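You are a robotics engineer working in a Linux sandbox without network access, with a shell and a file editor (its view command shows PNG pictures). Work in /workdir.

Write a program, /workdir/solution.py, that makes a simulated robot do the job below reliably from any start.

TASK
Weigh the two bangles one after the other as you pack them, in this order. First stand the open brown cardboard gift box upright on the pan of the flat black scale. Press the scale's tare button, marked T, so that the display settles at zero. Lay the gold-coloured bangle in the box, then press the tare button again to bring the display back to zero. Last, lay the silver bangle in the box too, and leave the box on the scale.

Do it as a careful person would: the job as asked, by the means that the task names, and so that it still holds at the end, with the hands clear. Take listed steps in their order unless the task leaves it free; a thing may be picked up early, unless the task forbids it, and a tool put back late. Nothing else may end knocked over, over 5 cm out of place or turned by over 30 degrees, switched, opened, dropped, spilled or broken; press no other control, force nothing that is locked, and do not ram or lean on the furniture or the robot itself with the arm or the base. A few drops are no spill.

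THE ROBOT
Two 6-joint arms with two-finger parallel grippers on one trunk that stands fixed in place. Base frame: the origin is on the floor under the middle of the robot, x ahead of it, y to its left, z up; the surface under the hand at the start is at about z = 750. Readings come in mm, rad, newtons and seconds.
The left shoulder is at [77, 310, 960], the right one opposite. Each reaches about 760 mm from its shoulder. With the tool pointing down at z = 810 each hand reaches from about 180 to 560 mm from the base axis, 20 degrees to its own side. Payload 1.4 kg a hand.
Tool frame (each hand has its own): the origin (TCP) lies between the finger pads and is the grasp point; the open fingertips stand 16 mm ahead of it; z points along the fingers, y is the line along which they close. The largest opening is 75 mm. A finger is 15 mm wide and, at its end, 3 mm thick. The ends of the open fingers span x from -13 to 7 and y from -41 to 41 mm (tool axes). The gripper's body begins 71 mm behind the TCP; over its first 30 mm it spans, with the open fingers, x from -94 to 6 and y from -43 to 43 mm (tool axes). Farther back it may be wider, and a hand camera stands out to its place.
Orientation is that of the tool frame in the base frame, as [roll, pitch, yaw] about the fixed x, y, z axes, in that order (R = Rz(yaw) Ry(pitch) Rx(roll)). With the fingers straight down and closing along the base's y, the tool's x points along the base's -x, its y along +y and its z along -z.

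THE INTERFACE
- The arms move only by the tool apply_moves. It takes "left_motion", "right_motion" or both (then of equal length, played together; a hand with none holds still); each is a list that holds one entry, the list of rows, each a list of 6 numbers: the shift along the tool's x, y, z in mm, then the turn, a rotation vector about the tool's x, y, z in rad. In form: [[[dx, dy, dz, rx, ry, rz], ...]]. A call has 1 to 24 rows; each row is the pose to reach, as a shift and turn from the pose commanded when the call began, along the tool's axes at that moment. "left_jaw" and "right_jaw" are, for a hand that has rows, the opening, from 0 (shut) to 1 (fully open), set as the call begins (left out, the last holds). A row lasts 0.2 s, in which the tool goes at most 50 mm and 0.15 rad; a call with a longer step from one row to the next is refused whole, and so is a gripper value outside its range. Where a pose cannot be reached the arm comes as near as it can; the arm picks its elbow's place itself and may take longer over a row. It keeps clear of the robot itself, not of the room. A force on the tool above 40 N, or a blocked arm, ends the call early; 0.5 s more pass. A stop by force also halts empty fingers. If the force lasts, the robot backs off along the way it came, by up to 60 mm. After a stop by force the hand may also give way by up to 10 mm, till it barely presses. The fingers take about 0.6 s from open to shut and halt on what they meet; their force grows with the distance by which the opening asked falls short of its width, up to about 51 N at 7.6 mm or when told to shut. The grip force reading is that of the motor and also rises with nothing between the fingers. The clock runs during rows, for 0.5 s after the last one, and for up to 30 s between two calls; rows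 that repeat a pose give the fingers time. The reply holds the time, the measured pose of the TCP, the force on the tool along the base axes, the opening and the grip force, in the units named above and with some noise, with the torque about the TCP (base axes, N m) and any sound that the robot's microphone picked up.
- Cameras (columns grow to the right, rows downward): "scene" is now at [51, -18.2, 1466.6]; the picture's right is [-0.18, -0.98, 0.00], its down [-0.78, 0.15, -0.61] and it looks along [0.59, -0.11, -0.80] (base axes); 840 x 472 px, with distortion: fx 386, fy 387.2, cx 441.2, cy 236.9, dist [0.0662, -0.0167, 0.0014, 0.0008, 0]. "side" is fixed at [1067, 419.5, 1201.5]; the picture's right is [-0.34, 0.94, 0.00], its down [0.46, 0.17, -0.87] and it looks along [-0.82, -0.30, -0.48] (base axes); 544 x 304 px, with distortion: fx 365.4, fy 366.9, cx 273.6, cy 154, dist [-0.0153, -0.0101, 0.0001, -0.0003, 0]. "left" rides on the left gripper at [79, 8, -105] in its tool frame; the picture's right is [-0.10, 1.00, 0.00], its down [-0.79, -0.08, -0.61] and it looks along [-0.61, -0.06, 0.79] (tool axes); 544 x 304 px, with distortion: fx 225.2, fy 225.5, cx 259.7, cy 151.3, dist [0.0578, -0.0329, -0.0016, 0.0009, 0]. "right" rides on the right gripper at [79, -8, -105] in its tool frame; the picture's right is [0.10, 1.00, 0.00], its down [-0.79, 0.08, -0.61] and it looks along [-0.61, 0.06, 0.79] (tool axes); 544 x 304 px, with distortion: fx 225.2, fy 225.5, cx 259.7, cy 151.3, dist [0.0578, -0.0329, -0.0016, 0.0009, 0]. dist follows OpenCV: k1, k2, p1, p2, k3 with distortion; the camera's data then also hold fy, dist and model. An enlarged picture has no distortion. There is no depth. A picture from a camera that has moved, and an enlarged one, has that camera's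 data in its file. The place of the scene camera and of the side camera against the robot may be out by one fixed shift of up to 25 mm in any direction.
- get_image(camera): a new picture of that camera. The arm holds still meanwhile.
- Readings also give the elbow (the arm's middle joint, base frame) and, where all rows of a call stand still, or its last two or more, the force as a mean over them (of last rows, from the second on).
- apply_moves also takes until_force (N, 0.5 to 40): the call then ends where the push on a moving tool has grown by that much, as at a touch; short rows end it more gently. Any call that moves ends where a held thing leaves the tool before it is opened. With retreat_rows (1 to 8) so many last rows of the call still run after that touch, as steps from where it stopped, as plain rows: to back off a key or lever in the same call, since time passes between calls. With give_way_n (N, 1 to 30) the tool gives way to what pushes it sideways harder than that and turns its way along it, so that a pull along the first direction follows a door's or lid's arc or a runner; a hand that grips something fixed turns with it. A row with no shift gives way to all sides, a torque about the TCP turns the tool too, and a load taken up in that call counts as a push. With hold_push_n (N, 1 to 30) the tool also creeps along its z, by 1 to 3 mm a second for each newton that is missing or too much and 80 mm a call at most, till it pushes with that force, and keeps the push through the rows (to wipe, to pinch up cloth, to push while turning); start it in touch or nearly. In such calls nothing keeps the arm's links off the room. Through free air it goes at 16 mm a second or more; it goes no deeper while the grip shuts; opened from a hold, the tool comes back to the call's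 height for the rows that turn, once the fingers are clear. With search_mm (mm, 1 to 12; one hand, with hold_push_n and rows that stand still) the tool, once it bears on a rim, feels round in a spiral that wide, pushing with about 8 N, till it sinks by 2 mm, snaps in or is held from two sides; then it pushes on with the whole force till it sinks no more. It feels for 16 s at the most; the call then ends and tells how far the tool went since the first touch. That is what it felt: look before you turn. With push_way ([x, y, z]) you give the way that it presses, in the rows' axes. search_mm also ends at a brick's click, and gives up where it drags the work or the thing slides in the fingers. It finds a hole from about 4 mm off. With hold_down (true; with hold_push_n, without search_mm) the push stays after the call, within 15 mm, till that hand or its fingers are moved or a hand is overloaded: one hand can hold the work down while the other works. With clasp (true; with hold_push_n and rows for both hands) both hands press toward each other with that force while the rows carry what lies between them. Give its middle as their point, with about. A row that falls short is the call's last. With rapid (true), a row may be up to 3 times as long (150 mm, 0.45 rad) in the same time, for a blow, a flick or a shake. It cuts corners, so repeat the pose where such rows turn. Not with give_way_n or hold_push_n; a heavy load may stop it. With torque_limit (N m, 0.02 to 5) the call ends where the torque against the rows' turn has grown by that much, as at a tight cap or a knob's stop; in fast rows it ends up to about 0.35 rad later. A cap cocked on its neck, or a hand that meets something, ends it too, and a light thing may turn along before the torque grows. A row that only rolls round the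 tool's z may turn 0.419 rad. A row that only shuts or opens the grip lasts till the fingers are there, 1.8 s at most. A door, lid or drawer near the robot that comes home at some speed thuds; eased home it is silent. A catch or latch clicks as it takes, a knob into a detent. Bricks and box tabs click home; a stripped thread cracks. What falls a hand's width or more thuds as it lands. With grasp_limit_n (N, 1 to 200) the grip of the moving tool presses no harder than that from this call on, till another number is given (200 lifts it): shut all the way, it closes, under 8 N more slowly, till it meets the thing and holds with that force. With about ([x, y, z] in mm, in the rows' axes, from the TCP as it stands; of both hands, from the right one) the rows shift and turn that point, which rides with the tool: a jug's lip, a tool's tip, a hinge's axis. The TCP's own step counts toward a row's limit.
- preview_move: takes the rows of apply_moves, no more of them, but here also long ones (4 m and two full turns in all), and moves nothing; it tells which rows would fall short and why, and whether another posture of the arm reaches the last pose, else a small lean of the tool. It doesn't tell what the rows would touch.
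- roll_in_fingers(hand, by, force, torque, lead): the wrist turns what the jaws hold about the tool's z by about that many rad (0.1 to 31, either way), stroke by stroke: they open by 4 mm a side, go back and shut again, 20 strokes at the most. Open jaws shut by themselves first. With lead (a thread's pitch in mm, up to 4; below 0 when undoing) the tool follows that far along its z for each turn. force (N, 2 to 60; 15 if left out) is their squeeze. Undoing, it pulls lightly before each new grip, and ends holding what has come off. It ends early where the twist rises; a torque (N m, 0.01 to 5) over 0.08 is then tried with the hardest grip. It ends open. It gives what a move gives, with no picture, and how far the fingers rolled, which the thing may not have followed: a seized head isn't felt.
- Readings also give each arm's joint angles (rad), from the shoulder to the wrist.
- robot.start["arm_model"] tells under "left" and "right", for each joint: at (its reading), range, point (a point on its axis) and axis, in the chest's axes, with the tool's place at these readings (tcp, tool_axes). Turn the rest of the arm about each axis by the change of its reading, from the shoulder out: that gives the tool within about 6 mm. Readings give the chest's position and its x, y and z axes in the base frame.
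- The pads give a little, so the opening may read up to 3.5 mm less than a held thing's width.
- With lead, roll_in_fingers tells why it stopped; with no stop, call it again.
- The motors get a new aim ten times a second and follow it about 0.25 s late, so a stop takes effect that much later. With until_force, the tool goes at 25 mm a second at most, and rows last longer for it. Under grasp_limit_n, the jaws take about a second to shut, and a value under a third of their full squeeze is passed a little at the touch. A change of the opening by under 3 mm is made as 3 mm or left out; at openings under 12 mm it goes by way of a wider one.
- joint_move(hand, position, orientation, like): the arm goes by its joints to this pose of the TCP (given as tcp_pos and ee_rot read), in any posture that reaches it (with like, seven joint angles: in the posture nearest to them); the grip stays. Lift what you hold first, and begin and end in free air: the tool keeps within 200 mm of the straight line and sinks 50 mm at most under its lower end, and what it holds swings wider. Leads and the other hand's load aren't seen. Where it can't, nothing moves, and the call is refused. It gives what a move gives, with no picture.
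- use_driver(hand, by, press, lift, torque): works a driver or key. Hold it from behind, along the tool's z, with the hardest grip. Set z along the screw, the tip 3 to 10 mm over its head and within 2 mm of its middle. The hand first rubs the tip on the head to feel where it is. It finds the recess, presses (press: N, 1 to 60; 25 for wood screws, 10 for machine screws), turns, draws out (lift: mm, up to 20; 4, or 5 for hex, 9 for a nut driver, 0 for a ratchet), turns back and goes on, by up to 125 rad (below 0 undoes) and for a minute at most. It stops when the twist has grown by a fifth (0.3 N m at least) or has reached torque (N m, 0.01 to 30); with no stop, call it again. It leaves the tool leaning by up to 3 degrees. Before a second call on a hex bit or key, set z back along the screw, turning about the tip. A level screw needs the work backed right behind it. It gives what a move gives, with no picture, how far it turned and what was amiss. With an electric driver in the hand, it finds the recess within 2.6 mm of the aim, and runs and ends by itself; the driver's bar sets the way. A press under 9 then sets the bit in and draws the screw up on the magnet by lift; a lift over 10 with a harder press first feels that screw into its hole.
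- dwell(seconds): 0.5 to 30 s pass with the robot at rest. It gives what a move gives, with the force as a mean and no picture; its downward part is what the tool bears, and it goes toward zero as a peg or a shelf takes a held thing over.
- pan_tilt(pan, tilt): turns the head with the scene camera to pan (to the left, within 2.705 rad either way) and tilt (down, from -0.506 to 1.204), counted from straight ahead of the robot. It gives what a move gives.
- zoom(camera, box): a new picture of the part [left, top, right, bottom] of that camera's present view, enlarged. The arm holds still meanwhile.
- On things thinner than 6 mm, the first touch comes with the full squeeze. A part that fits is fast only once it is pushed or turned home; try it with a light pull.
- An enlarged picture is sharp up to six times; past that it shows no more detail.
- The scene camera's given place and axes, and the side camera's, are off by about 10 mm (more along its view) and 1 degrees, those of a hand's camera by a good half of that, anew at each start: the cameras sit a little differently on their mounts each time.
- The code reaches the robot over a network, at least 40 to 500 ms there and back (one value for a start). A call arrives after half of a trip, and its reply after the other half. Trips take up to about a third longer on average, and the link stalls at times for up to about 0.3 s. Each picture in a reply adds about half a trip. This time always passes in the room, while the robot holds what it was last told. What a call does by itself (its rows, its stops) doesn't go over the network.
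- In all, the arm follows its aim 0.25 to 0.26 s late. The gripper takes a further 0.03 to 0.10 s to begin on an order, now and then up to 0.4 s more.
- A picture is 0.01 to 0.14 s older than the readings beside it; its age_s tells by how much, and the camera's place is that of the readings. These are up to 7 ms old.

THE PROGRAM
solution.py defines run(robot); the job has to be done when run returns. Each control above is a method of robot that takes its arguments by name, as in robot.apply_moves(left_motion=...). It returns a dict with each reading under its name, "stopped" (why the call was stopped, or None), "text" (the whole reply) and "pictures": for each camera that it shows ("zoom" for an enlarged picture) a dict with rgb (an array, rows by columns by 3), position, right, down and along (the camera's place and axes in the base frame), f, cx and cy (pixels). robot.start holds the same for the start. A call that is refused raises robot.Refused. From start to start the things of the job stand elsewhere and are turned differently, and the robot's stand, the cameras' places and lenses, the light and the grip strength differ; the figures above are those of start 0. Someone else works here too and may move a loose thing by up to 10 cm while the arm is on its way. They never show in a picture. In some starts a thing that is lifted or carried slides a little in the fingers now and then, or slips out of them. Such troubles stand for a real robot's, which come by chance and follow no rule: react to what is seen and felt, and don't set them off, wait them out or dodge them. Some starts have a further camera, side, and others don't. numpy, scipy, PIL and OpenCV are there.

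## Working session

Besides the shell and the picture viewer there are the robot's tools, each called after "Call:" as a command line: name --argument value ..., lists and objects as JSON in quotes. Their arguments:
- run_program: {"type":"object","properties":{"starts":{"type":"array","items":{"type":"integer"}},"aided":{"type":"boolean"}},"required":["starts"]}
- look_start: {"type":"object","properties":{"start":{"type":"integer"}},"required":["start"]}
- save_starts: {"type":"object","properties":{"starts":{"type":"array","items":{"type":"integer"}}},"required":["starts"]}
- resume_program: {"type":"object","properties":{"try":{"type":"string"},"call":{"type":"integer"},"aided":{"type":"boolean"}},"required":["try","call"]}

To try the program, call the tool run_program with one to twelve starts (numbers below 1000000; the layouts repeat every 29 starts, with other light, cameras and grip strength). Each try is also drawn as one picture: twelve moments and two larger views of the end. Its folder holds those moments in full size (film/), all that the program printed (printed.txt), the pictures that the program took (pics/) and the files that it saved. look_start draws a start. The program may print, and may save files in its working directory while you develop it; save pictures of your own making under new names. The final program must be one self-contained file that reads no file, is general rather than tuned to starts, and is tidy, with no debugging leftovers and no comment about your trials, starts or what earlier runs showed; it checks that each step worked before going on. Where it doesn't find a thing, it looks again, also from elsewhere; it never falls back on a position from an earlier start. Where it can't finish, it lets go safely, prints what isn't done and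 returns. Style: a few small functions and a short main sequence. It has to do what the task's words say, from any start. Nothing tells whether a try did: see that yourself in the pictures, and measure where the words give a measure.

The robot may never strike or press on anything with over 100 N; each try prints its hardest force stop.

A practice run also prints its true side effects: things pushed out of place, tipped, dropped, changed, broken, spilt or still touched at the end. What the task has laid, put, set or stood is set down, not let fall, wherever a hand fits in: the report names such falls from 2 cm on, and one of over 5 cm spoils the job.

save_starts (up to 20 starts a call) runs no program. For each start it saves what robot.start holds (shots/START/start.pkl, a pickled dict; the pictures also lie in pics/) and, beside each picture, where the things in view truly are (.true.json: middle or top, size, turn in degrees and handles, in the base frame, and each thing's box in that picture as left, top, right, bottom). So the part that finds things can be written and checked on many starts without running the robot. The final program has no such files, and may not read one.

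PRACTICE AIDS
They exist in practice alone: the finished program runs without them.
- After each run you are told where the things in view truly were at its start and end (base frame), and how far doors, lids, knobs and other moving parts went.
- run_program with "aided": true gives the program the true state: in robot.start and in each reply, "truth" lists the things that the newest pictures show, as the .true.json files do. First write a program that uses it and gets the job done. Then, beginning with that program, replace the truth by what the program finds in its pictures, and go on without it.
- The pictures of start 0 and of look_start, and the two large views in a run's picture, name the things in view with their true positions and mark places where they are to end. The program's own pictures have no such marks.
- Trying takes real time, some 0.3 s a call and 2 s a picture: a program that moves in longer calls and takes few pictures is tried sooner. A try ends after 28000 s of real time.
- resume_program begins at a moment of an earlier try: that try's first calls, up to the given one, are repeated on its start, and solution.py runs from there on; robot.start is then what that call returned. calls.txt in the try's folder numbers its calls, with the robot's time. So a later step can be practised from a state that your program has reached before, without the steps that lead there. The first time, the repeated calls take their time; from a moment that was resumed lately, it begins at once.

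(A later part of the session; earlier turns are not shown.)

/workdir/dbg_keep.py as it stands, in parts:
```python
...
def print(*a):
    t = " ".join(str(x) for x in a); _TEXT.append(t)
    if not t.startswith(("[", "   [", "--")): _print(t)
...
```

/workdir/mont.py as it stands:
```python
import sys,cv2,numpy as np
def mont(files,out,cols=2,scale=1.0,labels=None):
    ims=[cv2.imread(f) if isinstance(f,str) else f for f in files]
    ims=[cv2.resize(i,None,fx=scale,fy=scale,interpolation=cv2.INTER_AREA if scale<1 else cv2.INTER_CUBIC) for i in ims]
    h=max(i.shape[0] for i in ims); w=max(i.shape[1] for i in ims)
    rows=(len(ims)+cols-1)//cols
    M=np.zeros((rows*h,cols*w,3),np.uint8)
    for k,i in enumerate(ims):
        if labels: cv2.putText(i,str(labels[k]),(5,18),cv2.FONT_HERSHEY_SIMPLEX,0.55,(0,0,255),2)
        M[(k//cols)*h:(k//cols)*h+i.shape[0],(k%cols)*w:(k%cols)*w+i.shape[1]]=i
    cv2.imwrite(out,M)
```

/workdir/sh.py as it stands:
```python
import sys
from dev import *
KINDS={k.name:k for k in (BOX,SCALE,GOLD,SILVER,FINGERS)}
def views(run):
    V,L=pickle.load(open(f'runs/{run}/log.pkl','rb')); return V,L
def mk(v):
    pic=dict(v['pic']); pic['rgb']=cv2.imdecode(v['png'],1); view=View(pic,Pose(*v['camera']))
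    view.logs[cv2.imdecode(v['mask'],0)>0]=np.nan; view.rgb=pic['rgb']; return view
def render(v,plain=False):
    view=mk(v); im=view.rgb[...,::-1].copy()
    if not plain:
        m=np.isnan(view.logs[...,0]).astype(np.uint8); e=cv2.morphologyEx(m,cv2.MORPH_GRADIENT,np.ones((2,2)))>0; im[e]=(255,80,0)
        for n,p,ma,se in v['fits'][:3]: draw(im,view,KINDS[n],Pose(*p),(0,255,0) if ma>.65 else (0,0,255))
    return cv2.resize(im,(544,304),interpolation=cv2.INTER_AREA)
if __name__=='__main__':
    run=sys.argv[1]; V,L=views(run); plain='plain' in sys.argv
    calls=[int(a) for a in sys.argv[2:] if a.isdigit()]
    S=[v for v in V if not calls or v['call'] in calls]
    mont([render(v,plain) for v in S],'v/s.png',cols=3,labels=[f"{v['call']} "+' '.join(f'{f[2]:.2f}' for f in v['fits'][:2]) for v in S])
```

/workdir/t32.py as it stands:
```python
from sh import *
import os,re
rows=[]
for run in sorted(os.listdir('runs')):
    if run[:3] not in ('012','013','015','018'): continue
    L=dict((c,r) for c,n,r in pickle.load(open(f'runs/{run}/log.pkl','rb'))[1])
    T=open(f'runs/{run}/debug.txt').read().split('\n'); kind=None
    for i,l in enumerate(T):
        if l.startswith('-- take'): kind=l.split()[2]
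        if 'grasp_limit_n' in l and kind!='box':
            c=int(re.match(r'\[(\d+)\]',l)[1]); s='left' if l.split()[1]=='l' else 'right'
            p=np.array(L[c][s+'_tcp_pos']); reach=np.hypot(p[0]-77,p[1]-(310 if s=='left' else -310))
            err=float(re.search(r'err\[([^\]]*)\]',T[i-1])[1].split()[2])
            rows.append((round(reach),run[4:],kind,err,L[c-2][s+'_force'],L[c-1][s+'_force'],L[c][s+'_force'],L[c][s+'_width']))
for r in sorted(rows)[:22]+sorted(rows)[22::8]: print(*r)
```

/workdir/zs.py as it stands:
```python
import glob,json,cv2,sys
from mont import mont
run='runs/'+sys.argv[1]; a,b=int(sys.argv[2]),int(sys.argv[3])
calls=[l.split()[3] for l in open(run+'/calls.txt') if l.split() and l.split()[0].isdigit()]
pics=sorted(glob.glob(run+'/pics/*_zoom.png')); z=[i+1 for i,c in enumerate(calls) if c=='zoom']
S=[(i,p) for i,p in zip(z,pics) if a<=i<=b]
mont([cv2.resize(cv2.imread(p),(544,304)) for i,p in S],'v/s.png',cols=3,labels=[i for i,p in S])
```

```bash
cd /workdir && python3 zs.py 017_start226 131 148 && python3 t32.py
```

```text
176 start229 gold 7.9 [-1.9, -1.7, 10.5] [-5.2, -2.1, 19.6] [-1.5, 0.5, 4.2] 5.8
201 start126 silver 5.8 [1.0, -0.8, 7.9] [-4.5, -1.7, 13.1] [-0.7, 0.8, 3.8] 5.1
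205 start123 gold 5.7 [-1.2, -0.5, 6.7] [-4.1, -0.9, 12.2] [0.1, 0.9, 4.5] 5.4
226 start148 gold 4.2 [-0.5, -1.5, 3.0] [-2.6, -0.5, 10.0] [-0.2, -0.9, 3.7] 4.8
227 start148 gold 4.1 [0.4, 0.4, 3.9] [-2.8, -0.1, 9.7] [-1.1, 0.3, 5.3] 5.1
228 start142 gold 8.6 [-1.9, 0.1, 8.1] [-0.5, 0.4, 13.4] [0.8, 0.1, 4.1] 5.7
232 start122 silver 5.4 [0.7, -1.6, 3.2] [-1.8, -1.6, 8.1] [-0.5, 0.0, 1.7] 5.5
232 start169 gold 6.1 [1.6, 0.8, 4.0] [-1.0, -0.3, 8.8] [0.8, 1.7, 2.5] 4.9
234 start169 gold 6.3 [1.1, 0.7, 4.9] [-1.0, 0.0, 9.7] [-0.3, 0.5, 3.4] 5.5
254 start124 silver 5.4 [-0.6, -0.1, 4.0] [-2.5, -1.4, 9.1] [1.5, -0.3, 3.0] 5.7
255 start143 gold 4.5 [0.3, -0.6, 1.6] [-0.2, -0.7, 6.6] [-0.6, -2.2, 3.1] 3.5
260 start124 gold 4.5 [-1.5, -0.7, 2.2] [-3.1, -1.3, 7.5] [1.6, -0.7, 4.2] 4.6
268 start137 gold 7.0 [0.5, -0.8, 4.5] [2.0, 1.5, 8.2] [0.4, 0.6, 2.3] 5.1
272 start120 silver 5.5 [0.6, -1.5, 4.8] [-4.6, 0.8, 7.4] [-1.8, -0.9, 2.3] 5.6
272 start120 silver 5.6 [-0.1, -0.2, 2.9] [-2.4, -1.1, 7.3] [-1.1, 0.0, 3.2] 5.6
278 start154 gold 5.9 [-0.8, -1.5, 5.1] [-2.7, -2.0, 10.2] [-0.7, -0.9, 2.9] 3.6
278 start154 gold 7.1 [-4.0, -0.9, 8.4] [-5.1, -3.1, 13.3] [-2.0, -1.3, 5.2] 4.1
286 start165 gold 6.7 [1.4, -1.3, 2.8] [-0.9, -0.7, 6.0] [-1.7, -0.1, 0.9] 3.9
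290 start122 gold 7.7 [-4.0, -1.7, 6.0] [-2.7, -3.2, 13.2] [0.4, 0.8, 2.9] 5.7
293 start116 silver 6.1 [-5.2, -0.5, 3.1] [-0.7, 0.2, 9.9] [0.1, 0.8, 3.3] 3.8
293 start116 silver 6.5 [-3.8, 1.7, 2.8] [-0.7, -0.4, 8.9] [1.7, -1.1, 4.6] 5.6
299 start137 silver 6.6 [1.4, -1.4, 8.1] [-4.4, -1.4, 11.7] [-1.9, 0.3, 5.5] 5.7
300 start123 silver 6.3 [-0.9, -1.1, 4.0] [-0.4, -1.4, 8.6] [2.7, -0.1, 3.6] 4.8
309 start142 silver 6.2 [1.5, -1.7, 3.3] [-2.0, -0.2, 7.0] [1.1, 0.0, 3.8] 5.7
340 start148 silver 6.6 [-1.9, -0.7, 4.4] [0.2, -0.2, 7.0] [-2.5, -0.1, 3.0] 4.4
373 start170 gold 8.6 [-1.1, 2.0, 4.0] [-0.5, 1.2, 8.6] [-1.3, 1.0, 2.3] 5.3
383 start167 silver 6.0 [-1.6, 1.4, 3.9] [-2.0, 0.0, 4.5] [-1.4, 0.5, 2.2] 5.0
411 start167 gold 9.8 [2.3, -1.3, 3.3] [-6.3, 2.8, 7.6] [0.0, 0.3, 2.0] 5.8
433 start126 gold 9.1 [-3.9, 6.0, 4.5] [-3.6, 5.4, 7.4] [-3.1, 6.6, 2.9] 3.8
539 start141 silver 10.0 [-0.5, 1.3, 2.4] [-2.2, 1.6, 5.0] [-1.2, 0.1, 2.5] 5.2
```

View /workdir/v/s.png

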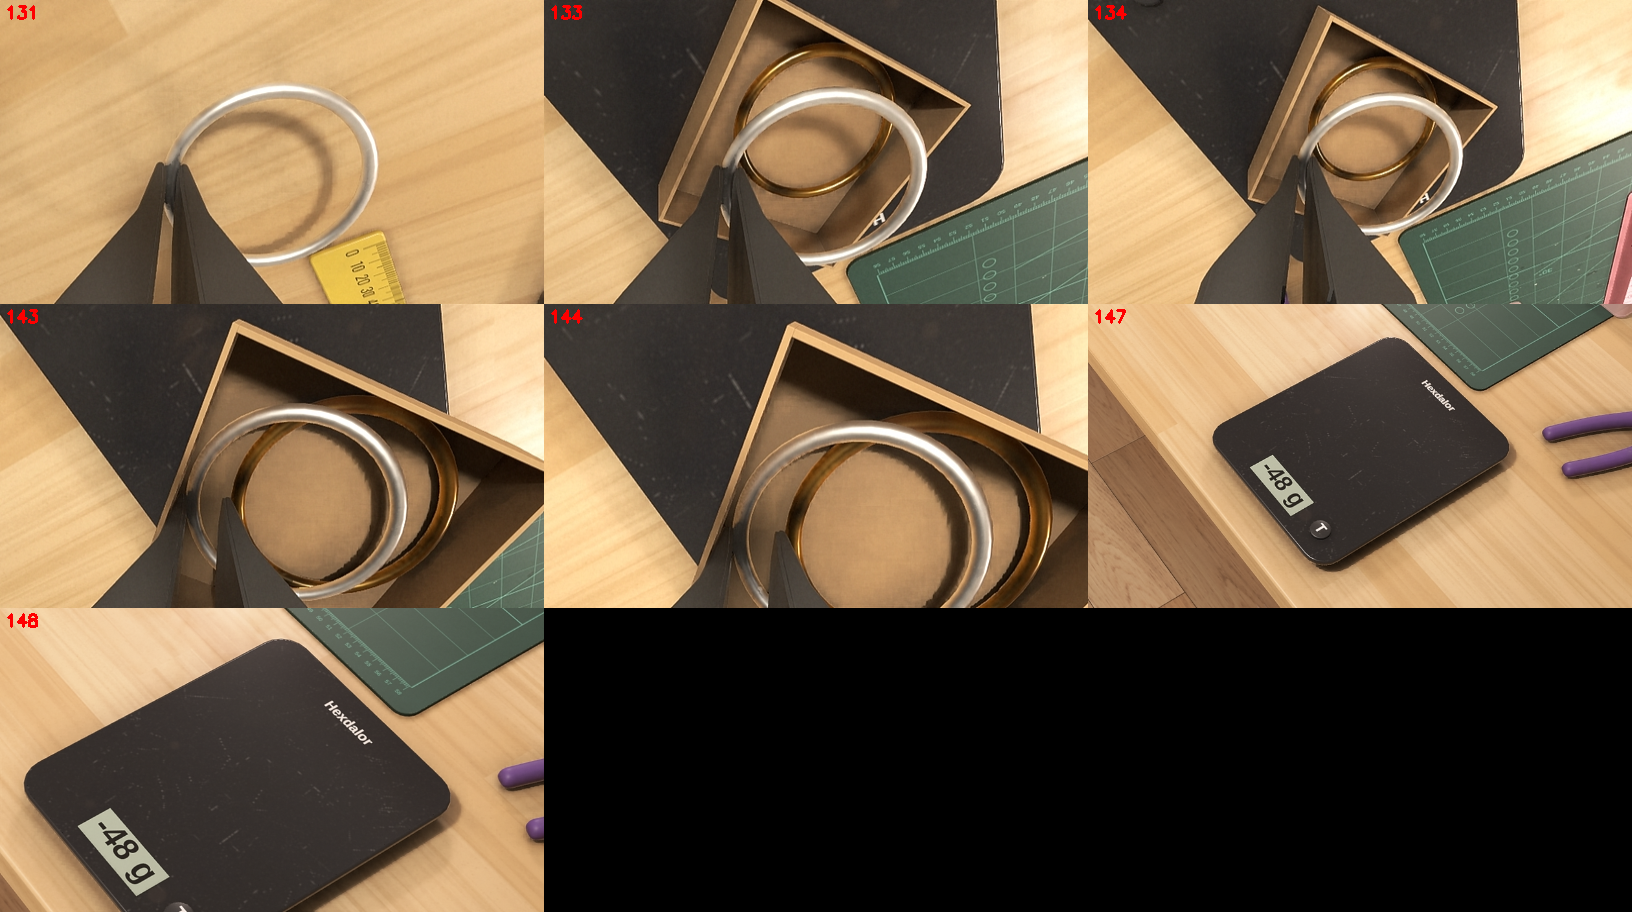

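```bash
cd /workdir && cat solution.py | head -40; ls runs | tail -8; cat runs/019*/printed.txt | cut -c1-400
```

```text
def run(robot):
    s = robot.start
    print({k: v for k, v in s.items() if k.startswith("right") or k in ("stopped", "clock")})
    for k in range(2):
        r = robot.dwell(seconds=0.5)
        print({k: v for k, v in r.items() if k.startswith("right")})
017_start226
017_start227
017_start228
017_start229
017_start231
018_start226
018_start229
019_start229
{'stopped': None, 'clock': 133.3, 'right_tcp_pos': [241.5, -251.7, 764.6], 'right_ee_rot': [-3.133, -0.054, -1.575], 'right_force': [-2.9, 1.4, 19.9], 'right_moment': [0.15, 0.22, -0.01], 'right_width': 23.8, 'right_grasp_force': 0.4, 'right_joint angles': [0.511, 0.218, 0.0, 2.618, 0.325, 1.621, -1.054], 'right_elbow': [127.1, -261.9, 1218.0], "right joints allow a turn about the tool's z of": [1
{'right_tcp_pos': [241.5, -251.7, 764.6], 'right_ee_rot': [-3.133, -0.054, -1.575], 'right_force': [-2.9, 0.6, 19.1], 'right_mean force': [-2.69, 0.0, 18.98], 'right_moment': [0.23, 0.23, -0.02], 'right_width': 23.8, 'right_grasp_force': 0.7, 'right_joint angles': [0.511, 0.218, 0.0, 2.618, 0.325, 1.621, -1.054], 'right_elbow': [127.1, -261.9, 1218.0]}
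{'right_tcp_pos': [241.5, -251.7, 764.6], 'right_ee_rot': [-3.133, -0.054, -1.575], 'right_force': [-2.3, 0.1, 18.5], 'right_mean force': [-2.69, -0.28, 18.81], 'right_moment': [0.16, 0.22, -0.02], 'right_width': 23.8, 'right_grasp_force': 0.5, 'right_joint angles': [0.511, 0.218, 0.0, 2.616, 0.325, 1.621, -1.054], 'right_elbow': [127.1, -261.9, 1218.0]}
```

```bash
cd /workdir && cat src/20_vision.py
```

```text
# ---------------------------------------------------------------- outlines of the things

def polyline(corners, spacing, weight=1.0, sense=1):
    """Rows (point, tangent, weight, sense) along an edge that is brighter on its right (1), left (-1) or either (0)."""
    corners, rows = np.asarray(corners, float), []
    for a, b in zip(corners, corners[1:]):
        n = max(1, int(np.linalg.norm(b - a) / spacing))
        rows += [np.r_[a + (b - a) * (k + 0.5) / n, unit(b - a), weight, sense] for k in range(n)]
    return np.array(rows)


def rectangle(half_x, half_y):
    return np.array([[half_x, -half_y, 0], [half_x, half_y, 0], [-half_x, half_y, 0],
                     [-half_x, -half_y, 0], [half_x, -half_y, 0]])


def box_outline(eye):
    """Three edges of each wall: the top and the foot of the face that is seen from `eye`, and the rim's other edge."""
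    inner, edges = BOX_HALF - BOX_WALL, [[], [], []]
    for out in (X, Y, -X, -Y):
        outside = eye @ out > BOX_HALF
        ends = np.outer([1, -1] if outside else [-1, 1], np.cross(Z, out) * (inner - 3))
        face, back = (BOX_HALF, inner) if outside else (inner, BOX_HALF)
        foot = polyline(ends + out * face, 5, 0.5, 0 if outside else -1)
        if not outside:
            foot[:, 2] = BOX_WALL
            through = foot[:, :3] + (eye - foot[:, :3]) * (BOX_HEIGHT - BOX_WALL) / (eye[2] - BOX_WALL)
            foot[:, 6] *= np.abs(through[:, :2]).max(axis=1) < inner - 2
        edges[0].append(polyline(ends + out * face + BOX_HEIGHT * Z, 5))
        edges[1].append(polyline(ends + out * back + BOX_HEIGHT * Z, 5, 0.5, -1))
        edges[2].append(foot)
    return np.vstack(sum(edges, []))


def scale_outline(eye):
    """The rounded plate, the display and the stem and bar of the T."""
    arc = np.linspace(0, np.pi / 2, 4)
    corners = [np.array([sx * 66.5, 1.3 + sy * 91.7, 0]) + rot((a + k * np.pi / 2) * Z) @ X * 18.1
               for k, (sx, sy) in enumerate([(1, 1), (-1, 1), (-1, -1), (1, -1)]) for a in arc]
    plate = polyline(corners + corners[:1], 9)
    facing = np.sum(np.cross(plate[:, 3:6], Z) * (eye - plate[:, :3]), axis=1) > 0
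    plate[:, 2] = np.where(facing, -4, -1.4)
    plate[facing, 6] = 0.2
    letter = [[[-1.2, -4, 0], [-1.2, 2, 0]], [[1.5, 2, 0], [1.5, -4, 0]], [[-3.5, 5, 0], [3.5, 5, 0]]]
    return np.vstack([plate, polyline(DISPLAY + rectangle(30.5, 12.5)[::-1], 4)]
                     + [polyline(BUTTON + stroke, 1.9, 2.0) for stroke in letter])


def ring_outline(eye):
    """The middle line of a bangle's tube."""
    a = np.linspace(0, 2 * np.pi, 61)
    return polyline(np.c_[RING_RADIUS * np.cos(a), RING_RADIUS * np.sin(a), np.full(61, RING_TUBE)], 10)


def finger_outline(eye):
    """The edges round the tips of the open fingers, in the tool's frame, as the hand's camera sees them."""
    edge = np.array([[-24, 0.5, -6], [-4.7, 0.3, 16], [7, 0.3, 16], [7, 2.9, 16], [7, 6.4, -4]])
    edge += Y * FULL_OPENING / 2
    return np.vstack([polyline(edge[::-1], 1.2), polyline(edge * [1, -1, 1], 1.2)])


def finger_solids(opening):
    """Convex pieces that enclose the fingers and the gripper's body with a little to spare, in the tool's frame."""
    cuts = [[[x, y, z] for x in (back, 8) for y in (-1, thick)]
            for z, back, thick in ((17, -6, 4), (-18, -37, 11), (-70, -95, 31))]
    pieces = [np.array(a + b) + Y * opening / 2 for a, b in zip(cuts, cuts[1:])]
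    body = np.array([[x, y, z] for x in (-95, 8) for y in (-45, 45) for z in (-68, -90)])
    return pieces + [piece * [1, -1, 1] for piece in pieces] + [body]


def held_solids(kind, pose):
    """Convex pieces that enclose the box or a bangle."""
    if kind is BOX:
        return [pose(np.vstack([rectangle(48, 48) + z * Z for z in (-2, BOX_HEIGHT + 2)]))]
    piece = np.array([[RING_RADIUS + x, y, z] for x in (-3.5, 3) for y in (-7, 7) for z in (0, 2 * RING_TUBE)])
    return [(pose @ upright(0 * Z, k * np.pi / 8))(piece) for k in range(16)]


# tint: weights of log red, green and blue in which the thing stands out; tube: half width of a ridge, 0 for edges;
# level: height of its main outline; half: half its length and width; size: a radius that holds it;
# turns: the rotation vectors at which it looks different; contrast: the least step in the tint that counts.
Kind = namedtuple("Kind", "name outline tint tube level half size turns contrast")
GREY = (0.4, 0.4, 0.2)
BOX = Kind("box", box_outline, GREY, 0, BOX_HEIGHT, (45, 45), 70, np.outer(np.radians(range(0, 90, 6)), Z), 0.10)
SCALE = Kind("scale", scale_outline, GREY, 0, 0, (85, 110), 140, np.outer(np.radians(range(0, 360, 5)), Z), 0.15)
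GOLD = Kind("gold bangle", ring_outline, (0.6, 0, -1.0), RING_TUBE, RING_TUBE, (36, 36), 45, [0 * Z], 0.12)
SILVER = Kind("silver bangle", ring_outline, (-0.8, 0, 1.0), RING_TUBE, RING_TUBE, (36, 36), 45, [0 * Z], 0.10)
FINGERS = Kind("fingers", finger_outline, GREY, 0, 0, (13, 41), 50, [0 * Z], 0.12)
LEANS = np.vstack([0 * Z, disc(0 * Z, 0.3), disc(0 * Z, 0.55) @ rot(np.pi / 8 * Z), disc(0 * Z, 0.75)])


# ---------------------------------------------------------------- pictures

def sample(image, at, outside=np.nan):
    at = at.astype(np.float32)
    return cv2.remap(image, at[..., 0], at[..., 1], cv2.INTER_LINEAR,
                     borderMode=cv2.BORDER_CONSTANT, borderValue=(outside,) * 3)


def camera_pose(picture):
    axes = np.c_[picture["right"], picture["down"], picture["along"]]
    return Pose(np.array(picture["position"], float), Rotation.from_matrix(axes).as_matrix())


class View:
    """An undistorted picture with its camera. What the fingers hide is blanked to NaN."""

    def __init__(self, picture, camera=None):
        self.camera = camera or camera_pose(picture)
        self.f, self.centre = picture["f"], np.array([picture["cx"], picture["cy"]])
        self.logs = np.log(cv2.GaussianBlur(picture["rgb"].astype(np.float32), (0, 0), 0.6) + 8)

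    def project(self, points):
        q = self.camera.inverse()(points)
        return self.f * q[..., :2] / np.maximum(q[..., 2:], 1) + self.centre

    def blank(self, solid):
        mask = np.zeros(self.logs.shape[:2], np.uint8)
        cv2.fillConvexPoly(mask, cv2.convexHull(self.project(solid).astype(np.int32)), 1)
        self.logs[mask > 0] = np.nan

    def channel(self, tint):
        return self.logs @ np.array(tint, np.float32)

    def plan(self, tint, frame, half_x, half_y, step):
        """The x-y plane of `frame` as seen square on, with x along the columns and y along the rows."""
        x, y = np.meshgrid(np.arange(-half_x, half_x + step / 2, step), np.arange(-half_y, half_y + step / 2, step))
        at = self.project(frame(np.dstack([x, y, 0 * x])))
        pixels = step * self.f / np.linalg.norm(frame.p - self.camera.p)
        image = self.channel(tint)
        return sample(cv2.GaussianBlur(image, (0, 0), 0.35 * pixels) if pixels > 1.5 else image, at)


# ---------------------------------------------------------------- finding things

Fit = namedtuple("Fit", "pose match seen")


def edge_offsets(view, image, kind, pose, reach):
    """How far the picture's edges lie beside the outline at `pose`, looking `reach` mm to either side."""
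    rows = kind.outline(pose.inverse()(view.camera.p))
    points, tangents = pose(rows[:, :3]), rows[:, 3:6] @ pose.R.T
    at = view.project(points)
    across = unit(view.project(points + 0.1 * tangents) - at)[:, ::-1] * [-1, 1]
    mm = view.camera.inverse()(points)[:, 2] / view.f
    step = 0.25
    offsets = np.arange(-reach - 6, reach + 6 + step / 2, step)
    lines = at[:, None] + across[:, None] * (offsets / mm[:, None])[..., None]
    beside = across[:, None, ::-1] * [1, -1] * (0.8 / mm)[:, None, None]
    profile = (sample(image, lines - beside) + sample(image, lines) + sample(image, lines + beside)) / 3
    blur = max(0.3, reach / 10, 0.5 * np.median(mm), 0.4 * kind.tube)
    gap = int(round(1.5 * (kind.tube or blur) / step))
    if kind.tube:
        ground = np.median(np.nan_to_num(profile, nan=np.nanmedian(image[::8, ::8])), axis=1, keepdims=True)
        profile = 3 * kind.contrast * np.tanh(np.maximum(profile - ground, -kind.contrast) / (3 * kind.contrast))
    profile = gaussian_filter1d(profile, blur / step, axis=1, truncate=2)
    before, after = np.roll(profile, gap, axis=1), np.roll(profile, -gap, axis=1)
    response = profile - np.maximum(before, after) if kind.tube else after - before
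    seen = np.isfinite(response[:, len(offsets) // 2])
    response = np.nan_to_num(np.where(rows[:, 7:], response * rows[:, 7:], np.abs(response)))
    peaks = (response >= np.roll(response, 1, axis=1)) & (response >= np.roll(response, -1, axis=1))
    votes = response
    if kind is BOX:
        shading = np.minimum(np.roll(response, 3 * gap, axis=1), np.roll(response, -3 * gap, axis=1))
        response = np.maximum(response - np.maximum(shading, 0), 0)
        votes = np.tanh(response / (2 * kind.contrast))
        together = maximum_filter(votes * (rows[:, 6:7] > 0), (1, 5)).reshape(3, -1, len(offsets)).mean(axis=0)
        votes = votes * np.tile(together, (3, 1)) ** 2
    best = np.argmax(peaks * (np.abs(offsets) <= reach) * votes * np.exp(-0.7 * (offsets / reach) ** 2), axis=1)
    strength = response[np.arange(len(best)), best] * (np.abs(offsets[best]) <= reach)
    return points, across, mm, offsets[best], np.clip(strength / kind.contrast, 0, 1.5) * seen, rows[:, 6], seen


def refine(view, kind, start, reaches=(8, 8, 5, 5, 3, 3, 2, 1.5, 1.5),
           slack=(30, 30, 15, 0.08, 0.08, 0.3), pivot=0 * Z):
    """Fits the outline to the picture; `slack` is how far its `pivot` may well be shifted, and it turned about that."""
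    image, pose = view.channel(kind.tint), start
    prior = np.diag(1 / np.array(slack, float))
    for reach in reaches:
        points, across, mm, offset, strength, weight, seen = edge_offsets(view, image, kind, pose, reach)
        rays = view.camera.inverse()(points)
        normal = np.c_[across, -np.sum(across * rays[:, :2], axis=1) / rays[:, 2]] @ view.camera.R.T
        slope = np.c_[normal, np.cross(points - pose(pivot), normal)]
        drift = np.r_[start(pivot) - pose(pivot), rotvec(start.R @ pose.R.T)]
        change = np.zeros(6)
        for scatter in (0.6 * reach, 0.35 * reach, 0.25 * reach, 0.2 * reach):
            w = np.sqrt(weight * strength) / (1 + ((offset - slope @ change) / scatter) ** 2) / (2 * scatter)
            change = np.linalg.lstsq(np.r_[slope * w[:, None], prior], np.r_[offset * w, prior @ drift], rcond=None)[0]
        pose = pose.turned(rot(change[3:]), pose(pivot)).moved(change[:3])
    hit = np.minimum(strength, 1) * (np.abs(offset - slope @ change) < np.maximum(0.8, 0.7 * mm))
    weight = weight ** 2 if kind is BOX else weight
    return Fit(pose, (hit @ weight) / max(seen @ weight, 1e-6), (seen @ weight) / min(weight.sum(), 80))


def candidates(view, kind, around, radius, turns, count):
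    """The likeliest poses within `radius` of a place, by sliding the outline over a plan at that height."""
    step = 2.0 if kind is not SCALE else 3.0
    margin, half = int(kind.size / step) + 1, int(radius / step)
    extent = (margin + half) * step
    plan = cv2.GaussianBlur(view.plan(kind.tint, upright(around + kind.level * Z), extent, extent, step), (5, 5), 0.7)
    maps = []
    for a in np.arange(16) * np.pi / 8:
        cells = np.round((2.6 if kind.tube else 1.3) * np.array([np.sin(a), np.cos(a)])).astype(int)
        ahead, behind = np.roll(plan, -cells, axis=(0, 1)), np.roll(plan, cells, axis=(0, 1))
        value = plan - np.maximum(ahead, behind) if kind.tube else ahead - behind
        value = np.abs(value) if kind is BOX else value
        maps.append(np.nan_to_num(np.tanh(value / (2.5 * kind.contrast)), nan=0.15))
    rows = kind.outline(1e4 * Z)
    rows = rows[(np.abs(rows[:, 2] - kind.level) < 2) & (rows[:, 7] > 0)]
    sight = around + kind.level * Z - view.camera.p
    onto_plan = (np.eye(3) - np.outer(Z, sight / sight[2]))[:, :2]
    best, chosen = np.full((2 * half + 1,) * 2, -np.inf), np.zeros((2 * half + 1,) * 2, int)
    for n, turn in enumerate(turns):
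        points, tangents = np.array([rows[:, :3] - kind.level * Z, rows[:, 3:6]]) @ rot(turn).T @ onto_plan
        cells = np.clip(np.round(points / step).astype(int), -margin, margin) + margin
        ways = np.round(np.arctan2(-tangents[:, 0], tangents[:, 1]) * 8 / np.pi).astype(int) % 16
        score = sum(maps[k][y:y + 2 * half + 1, x:x + 2 * half + 1] for (x, y), k in zip(cells, ways))
        chosen[score > best] = n
        best = np.maximum(best, score)
    peaks = sorted(np.argwhere(best == maximum_filter(best, 7)), key=lambda cell: -best[tuple(cell)])
    return [Pose(around + step * np.array([x - half, y - half, 0]), rot(turns[chosen[y, x]])) for y, x in peaks[:count]]


def merit(fit):
    return fit.match * min(1, 0.4 + fit.seen)


def believable(fit):
    return merit(fit) > 0.62 and fit.seen > 0.25


def looks_brown(view, box):
    """Whether what shows through the box's opening has the colour of cardboard."""
    points = box(np.vstack([disc(BOX_HEIGHT * Z, radius) for radius in (12, 25, 36)]))
    logs = sample(view.logs, view.project(points)[None])[0]
    logs = logs[np.isfinite(logs[:, 0])]
    return len(logs) > 0 and np.median(-np.diff(logs), axis=0).min() > 0.09


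def find_leaning(view, kind, expected, radius):
    """The best fit of a bangle at any slant; of two slants that look alike, the one nearer to that expected."""
    def fitted(start):
        fit = refine(view, kind, refine(view, kind, start).pose)
        edge_on = abs(fit.pose.R[:, 2] @ unit(fit.pose.p - view.camera.p)) < 0.4
        unlikely = edge_on or fit.pose.tilt() > 1 or abs(fit.pose.p[2] - expected.p[2]) > 35
        return fit._replace(match=0 if unlikely else fit.match + 0.1)

    starts = [expected] + [start for up in (-12, 0, 12)
                           for start in candidates(view, kind, expected.p + up * Z, radius, LEANS, 4)]
    starts += [start.turned(rot(np.pi * unit(start.p - view.camera.p)), start.p) for start in starts]
    return max(map(fitted, starts), key=lambda fit: merit(fit) - 0.2 * (expected.inverse() @ fit.pose).tilt())


def find(view, kind, expected, radius, rise=11):
    """The best fit of a thing within `radius` of where it is expected, and about `rise` of that height.

    The expected pose is tried first, then the likeliest places round it, then shifts of the best fit so far.
    """
    def fitted(start):
        fit = refine(view, kind, start)
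        doubt = max(0, abs(fit.pose.p[2] - expected.p[2]) - rise) / 40 + max(0, fit.pose.tilt() - 0.5)
        return fit._replace(match=fit.match - doubt - (kind is BOX and not looks_brown(view, fit.pose)))

    def rank(fit):
        return merit(fit) - (kind is SCALE) * 0.6 * fit.pose.tilt()

    if kind.tube and expected.tilt() > 0.2:
        return find_leaning(view, kind, expected, radius)
    best = fitted(expected)
    if merit(best) < 0.93:
        turns = np.outer(heading(expected.R[:, 0]) + np.radians([-8, -4, 0, 4, 8]), Z) if kind is SCALE else kind.turns
        best = max([best] + [fitted(start) for up in np.arange(1 - rise, rise, 10)
                             for start in candidates(view, kind, expected.p + up * Z, radius, turns, 4)], key=rank)
    for _ in range(2):
        if best.match < 0.93:
            start = upright(flat(best.pose.p) + expected.p[2] * Z, heading(best.pose.R[:, 0]))
            nearby = [best.pose, start] + [start.moved(shift) for shift in disc(0 * Z, 11) @ start.R.T]
            best = max([best] + [fitted(start) for start in nearby], key=rank)
    return best


def shows_zero(view, scale):
    """Whether the display reads nought: True, False, or None if it can't be read."""
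    plan = view.plan(GREY, scale @ upright(DISPLAY), 28, 11, 0.25)[::-1]
    if not np.isfinite(plan).all():
        return None
    ink = cv2.morphologyEx(plan, cv2.MORPH_BLACKHAT, np.ones((21, 21)))
    ink = ink / np.maximum(cv2.dilate(ink, np.ones((89, 41))), 0.3)
    outlines, links = cv2.findContours((ink > 0.5).astype(np.uint8), cv2.RETR_CCOMP, cv2.CHAIN_APPROX_SIMPLE)
    boxes = [cv2.boundingRect(outline) for outline in outlines]
    glyphs = sorted((box[0], k) for k, box in enumerate(boxes) if links[0, k, 3] < 0 and box[3] > 30)
    if len(glyphs) < 2:
        return None
    first = glyphs[0][1]
    holes = [box[3] for k, box in enumerate(boxes) if links[0, k, 3] == first]
    return len(glyphs) == 2 and max(holes, default=0) > 0.55 * boxes[first][3]
```

```bash
cd /workdir && cat > solution.py <<'EOF'
def run(robot):
    s = robot.start
    print({k: v for k, v in s.items() if k.startswith("right_") or k in ("stopped", "clock")})
    print(s["text"][:600])
    robot.zoom(camera="right", box=[170, 80, 370, 192])
    r = robot.dwell(seconds=0.5)
    print({k: v for k, v in r.items() if k.startswith("right_")})
EOF
```

```text
(no output)
```

Call:
resume_program --try "017_start229" --call 83

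```text
start 229: the program ran to its end; ended at 137 s after 2 calls; force stops 1, the hardest at 40 N; side effects: brass bangle is still touched; picture: runs/020_start229/film.png
truly, at the start (base frame, mm): gift box middle [590.0, 194.0, 764.0], turned 76.0 degrees; kitchen scale pan top [479.0, -55.0, 768.0], turned -135.0 degrees; kitchen scale tare button middle [367.0, -21.0, 769.0], slid to -0.0 (shut 0.0, open 2.0); brass bangle middle [279.0, -257.0, 752.0], turned -105.0 degrees; gift box top [590.0, 194.0, 751.0], turned 76.0 degrees; silver bangle middle [392.0, -227.0, 752.0], turned -139.0 degrees; kitchen scale middle [467.0, -42.0, 759.0], turned -135.0 degrees; pliers middle [524.0, -294.0, 758.0], turned -65.0 degrees; teaspoon middle [417.0, -417.0, 757.0], turned -50.0 degrees; ruler middle [509.0, -410.0, 751.0], turned -43.0 degrees
truly, at the end (base frame, mm): gift box middle [479.0, -55.0, 782.0], turned 62.0 degrees; kitchen scale pan top [479.0, -55.0, 768.0], turned -135.0 degrees; kitchen scale tare button middle [367.0, -21.0, 769.0], slid to -0.0 (shut 0.0, open 2.0); brass bangle middle [271.0, -257.0, 753.0], turned -106.0 degrees; gift box top [479.0, -55.0, 769.0], turned 62.0 degrees; silver bangle middle [392.0, -227.0, 752.0], turned -139.0 degrees; teaspoon middle [417.0, -417.0, 757.0], turned -50.0 degrees; pliers middle [524.0, -294.0, 758.0], turned -65.0 degrees; ruler middle [509.0, -410.0, 751.0], turned -43.0 degrees; kitchen scale middle [467.0, -42.0, 759.0], turned -135.0 degrees
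truly, parts that move: kitchen scale tare button slides from 0 (shut) to 2 (open) mm: -0 at the start, -0 to -0 on the way, -0 at the end
{'stopped': 'stopped in row 6 (right hand): the force on the tool passed its limit at 40 N (the readings are from after the stop); the commanded pose is now the measured one', 'clock': 135.6, 'right_tcp_pos': [236.7, -252.2, 765.1], 'right_ee_rot': [3.133, -0.056, -1.574], 'right_force': [-0.3, 0.2, -0.3], 'right_mean force': [0.78, 1.92, 5.38], 'right_moment': [-0.01, 0.05, -0.02], 'right_width': 4.0, 'right_grasp_force': 21.4, 'right_joint angles': [0.513, 0.213, 0.0, 2.62, 0.344, 1.614, -1.052], 'right_elbow': [126.0, -263.1, 1218.2]}
clock: 135.6
left_tcp_pos: [9.5, 676.6, 1000.2]
left_ee_rot: [3.107, 0.215, -1.445]
left_force: [1.2, -0.7, 0.2]
left_mean force: [0.02, 2.4, 0.55]
left_moment: [0.01, -0.04, 0.02]
left_width: 74.9
left_grasp_force: 0.1
left_joint angles: [-1.689, 0.401, 0.0, 1.246, 1.281, 1.607, 0.007]
left_elbow: [46.0, 422.0, 1203.1]
right_tcp_pos: [236.7, -252.2, 765.1]
right_ee_rot: [3.133, -0.056, -1.574]
right_force: [-0.3, 0.2, -0.3]
right_mean force: [0.78, 1.92, 5.38]
right_moment: [-0.01, 0.05, -0.02]
right_width: 4.0
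right_grasp_force: 21.4
right_joint angles: [0.513, 0.213, 0.0, 2.62, 0.344, 1.614
{'right_tcp_pos': [236.7, -252.2, 765.1], 'right_ee_rot': [3.133, -0.056, -1.574], 'right_force': [-0.6, 0.3, -0.7], 'right_mean force': [-0.12, 0.27, 0.43], 'right_moment': [-0.01, 0.0, 0.02], 'right_width': 4.0, 'right_grasp_force': 21.5, 'right_joint angles': [0.513, 0.213, 0.0, 2.62, 0.344, 1.614, -1.052], 'right_elbow': [126.0, -263.1, 1218.2]}
```

Call:
resume_program --try "017_start229" --call 84

```text
start 229: the program ran to its end; ended at 139 s after 2 calls; force stops 1, the hardest at 40 N; side effects: brass bangle is still touched; picture: runs/021_start229/film.png
truly, at the start (base frame, mm): gift box middle [590.0, 194.0, 764.0], turned 76.0 degrees; kitchen scale pan top [479.0, -55.0, 768.0], turned -135.0 degrees; kitchen scale tare button middle [367.0, -21.0, 769.0], slid to -0.0 (shut 0.0, open 2.0); brass bangle middle [279.0, -257.0, 752.0], turned -105.0 degrees; gift box top [590.0, 194.0, 751.0], turned 76.0 degrees; silver bangle middle [392.0, -227.0, 752.0], turned -139.0 degrees; kitchen scale middle [467.0, -42.0, 759.0], turned -135.0 degrees; pliers middle [524.0, -294.0, 758.0], turned -65.0 degrees; teaspoon middle [417.0, -417.0, 757.0], turned -50.0 degrees; ruler middle [509.0, -410.0, 751.0], turned -43.0 degrees
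truly, at the end (base frame, mm): gift box middle [479.0, -55.0, 782.0], turned 62.0 degrees; kitchen scale pan top [479.0, -55.0, 768.0], turned -135.0 degrees; kitchen scale tare button middle [367.0, -21.0, 769.0], slid to -0.0 (shut 0.0, open 2.0); brass bangle middle [270.0, -257.0, 836.0], turned -106.0 degrees; gift box top [479.0, -55.0, 769.0], turned 62.0 degrees; silver bangle middle [392.0, -227.0, 752.0], turned -139.0 degrees; teaspoon middle [417.0, -417.0, 757.0], turned -50.0 degrees; pliers middle [524.0, -294.0, 758.0], turned -65.0 degrees; kitchen scale middle [467.0, -42.0, 759.0], turned -135.0 degrees; ruler middle [509.0, -410.0, 751.0], turned -43.0 degrees
truly, parts that move: kitchen scale tare button slides from 0 (shut) to 2 (open) mm: -0 at the start, -0 to -0 on the way, -0 at the end
{'stopped': None, 'clock': 137.8, 'right_tcp_pos': [236.3, -253.0, 850.0], 'right_ee_rot': [3.131, -0.058, -1.576], 'right_force': [-2.2, 0.8, -1.5], 'right_moment': [0.02, -0.01, -0.05], 'right_width': 4.0, 'right_grasp_force': 21.1, 'right_joint angles': [0.513, -0.096, 0.0, 2.473, 0.801, 1.614, -1.051], 'right_elbow': [55.1, -302.9, 1223.0]}
clock: 137.8
left_tcp_pos: [9.5, 676.6, 1000.2]
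left_ee_rot: [3.107, 0.215, -1.445]
left_force: [1.1, -0.4, 0.3]
left_moment: [0.01, 0.03, 0.01]
left_width: 74.9
left_grasp_force: 0.0
left_joint angles: [-1.689, 0.401, 0.0, 1.246, 1.281, 1.607, 0.007]
left_elbow: [45.8, 422.0, 1202.9]
right_tcp_pos: [236.3, -253.0, 850.0]
right_ee_rot: [3.131, -0.058, -1.576]
right_force: [-2.2, 0.8, -1.5]
right_moment: [0.02, -0.01, -0.05]
right_width: 4.0
right_grasp_force: 21.1
right_joint angles: [0.513, -0.096, 0.0, 2.473, 0.801, 1.614, -1.051]
right_elbow: [55.1, -302.9, 1223.0]
right joints allow a turn
{'right_tcp_pos': [236.3, -252.7, 850.0], 'right_ee_rot': [3.131, -0.056, -1.576], 'right_force': [0.7, -0.1, -2.5], 'right_mean force': [-0.24, -0.01, -2.13], 'right_moment': [0.01, -0.02, -0.05], 'right_width': 4.0, 'right_grasp_force': 21.8, 'right_joint angles': [0.513, -0.096, 0.0, 2.473, 0.801, 1.614, -1.051], 'right_elbow': [55.1, -302.9, 1223.0]}
```

Call:
resume_program --try "017_start229" --call 85

```text
start 229: the program ran to its end; ended at 144 s after 2 calls; force stops 1, the hardest at 40 N; side effects: none; picture: runs/022_start229/film.png
truly, at the start (base frame, mm): gift box middle [590.0, 194.0, 764.0], turned 76.0 degrees; kitchen scale pan top [479.0, -55.0, 768.0], turned -135.0 degrees; kitchen scale tare button middle [367.0, -21.0, 769.0], slid to -0.0 (shut 0.0, open 2.0); brass bangle middle [279.0, -257.0, 752.0], turned -105.0 degrees; gift box top [590.0, 194.0, 751.0], turned 76.0 degrees; silver bangle middle [392.0, -227.0, 752.0], turned -139.0 degrees; kitchen scale middle [467.0, -42.0, 759.0], turned -135.0 degrees; pliers middle [524.0, -294.0, 758.0], turned -65.0 degrees; teaspoon middle [417.0, -417.0, 757.0], turned -50.0 degrees; ruler middle [509.0, -410.0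, 751.0], turned -43.0 degrees
truly, at the end (base frame, mm): gift box middle [479.0, -55.0, 782.0], turned 62.0 degrees; kitchen scale pan top [479.0, -55.0, 768.0], turned -135.0 degrees; kitchen scale tare button middle [367.0, -21.0, 769.0], slid to -0.0 (shut 0.0, open 2.0); brass bangle middle [270.0, -257.0, 752.0], turned -106.0 degrees; gift box top [479.0, -55.0, 769.0], turned 62.0 degrees; silver bangle middle [392.0, -227.0, 752.0], turned -139.0 degrees; teaspoon middle [417.0, -417.0, 757.0], turned -50.0 degrees; ruler middle [509.0, -410.0, 751.0], turned -43.0 degrees; empty bead tray middle [551.0, -616.0, 755.0], turned -73.0 degrees; pliers middle [524.0, -294.0, 758.0], turned -65.0 degrees; empty bead tray middle [630.0, -586.0, 755.0], turned -125.0 degrees
truly, parts that move: kitchen scale tare button slides from 0 (shut) to 2 (open) mm: -0 at the start, -0 to -0 on the way, -0 at the end
{'stopped': None, 'clock': 143.2, 'right_tcp_pos': [265.5, -524.2, 936.1], 'right_ee_rot': [-3.086, 0.106, 2.836], 'right_force': [-5.2, 6.1, -1.8], 'right_moment': [-0.06, -0.04, 0.04], 'right_width': 74.9, 'right_grasp_force': 0.1, 'right_joint angles': [-0.764, 0.171, 0.0, 1.803, 1.047, 1.573, -0.456], 'right_elbow': [107.1, -344.9, 1220.0]}
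clock: 143.2
left_tcp_pos: [9.6, 676.6, 1000.2]
left_ee_rot: [3.107, 0.215, -1.445]
left_force: [1.0, 0.2, 0.6]
left_moment: [0.0, 0.03, 0.01]
left_width: 74.9
left_grasp_force: 0.0
left_joint angles: [-1.689, 0.4, 0.0, 1.246, 1.281, 1.607, 0.007]
left_elbow: [45.8, 422.0, 1202.9]
right_tcp_pos: [265.5, -524.2, 936.1]
right_ee_rot: [-3.086, 0.106, 2.836]
right_force: [-5.2, 6.1, -1.8]
right_moment: [-0.06, -0.04, 0.04]
right_width: 74.9
right_grasp_force: 0.1
right_joint angles: [-0.764, 0.171, 0.0, 1.803, 1.047, 1.573, -0.456]
right_elbow: [107.1, -344.9, 1220.0]
right joints allow a turn abo
{'right_tcp_pos': [265.7, -524.8, 936.0], 'right_ee_rot': [-3.088, 0.106, 2.835], 'right_force': [-2.6, 2.9, -2.3], 'right_mean force': [-2.22, 2.88, -1.21], 'right_moment': [-0.03, -0.03, 0.05], 'right_width': 74.9, 'right_grasp_force': 0.0, 'right_joint angles': [-0.766, 0.175, 0.0, 1.799, 1.049, 1.574, -0.456], 'right_elbow': [106.9, -346.0, 1219.8]}
```

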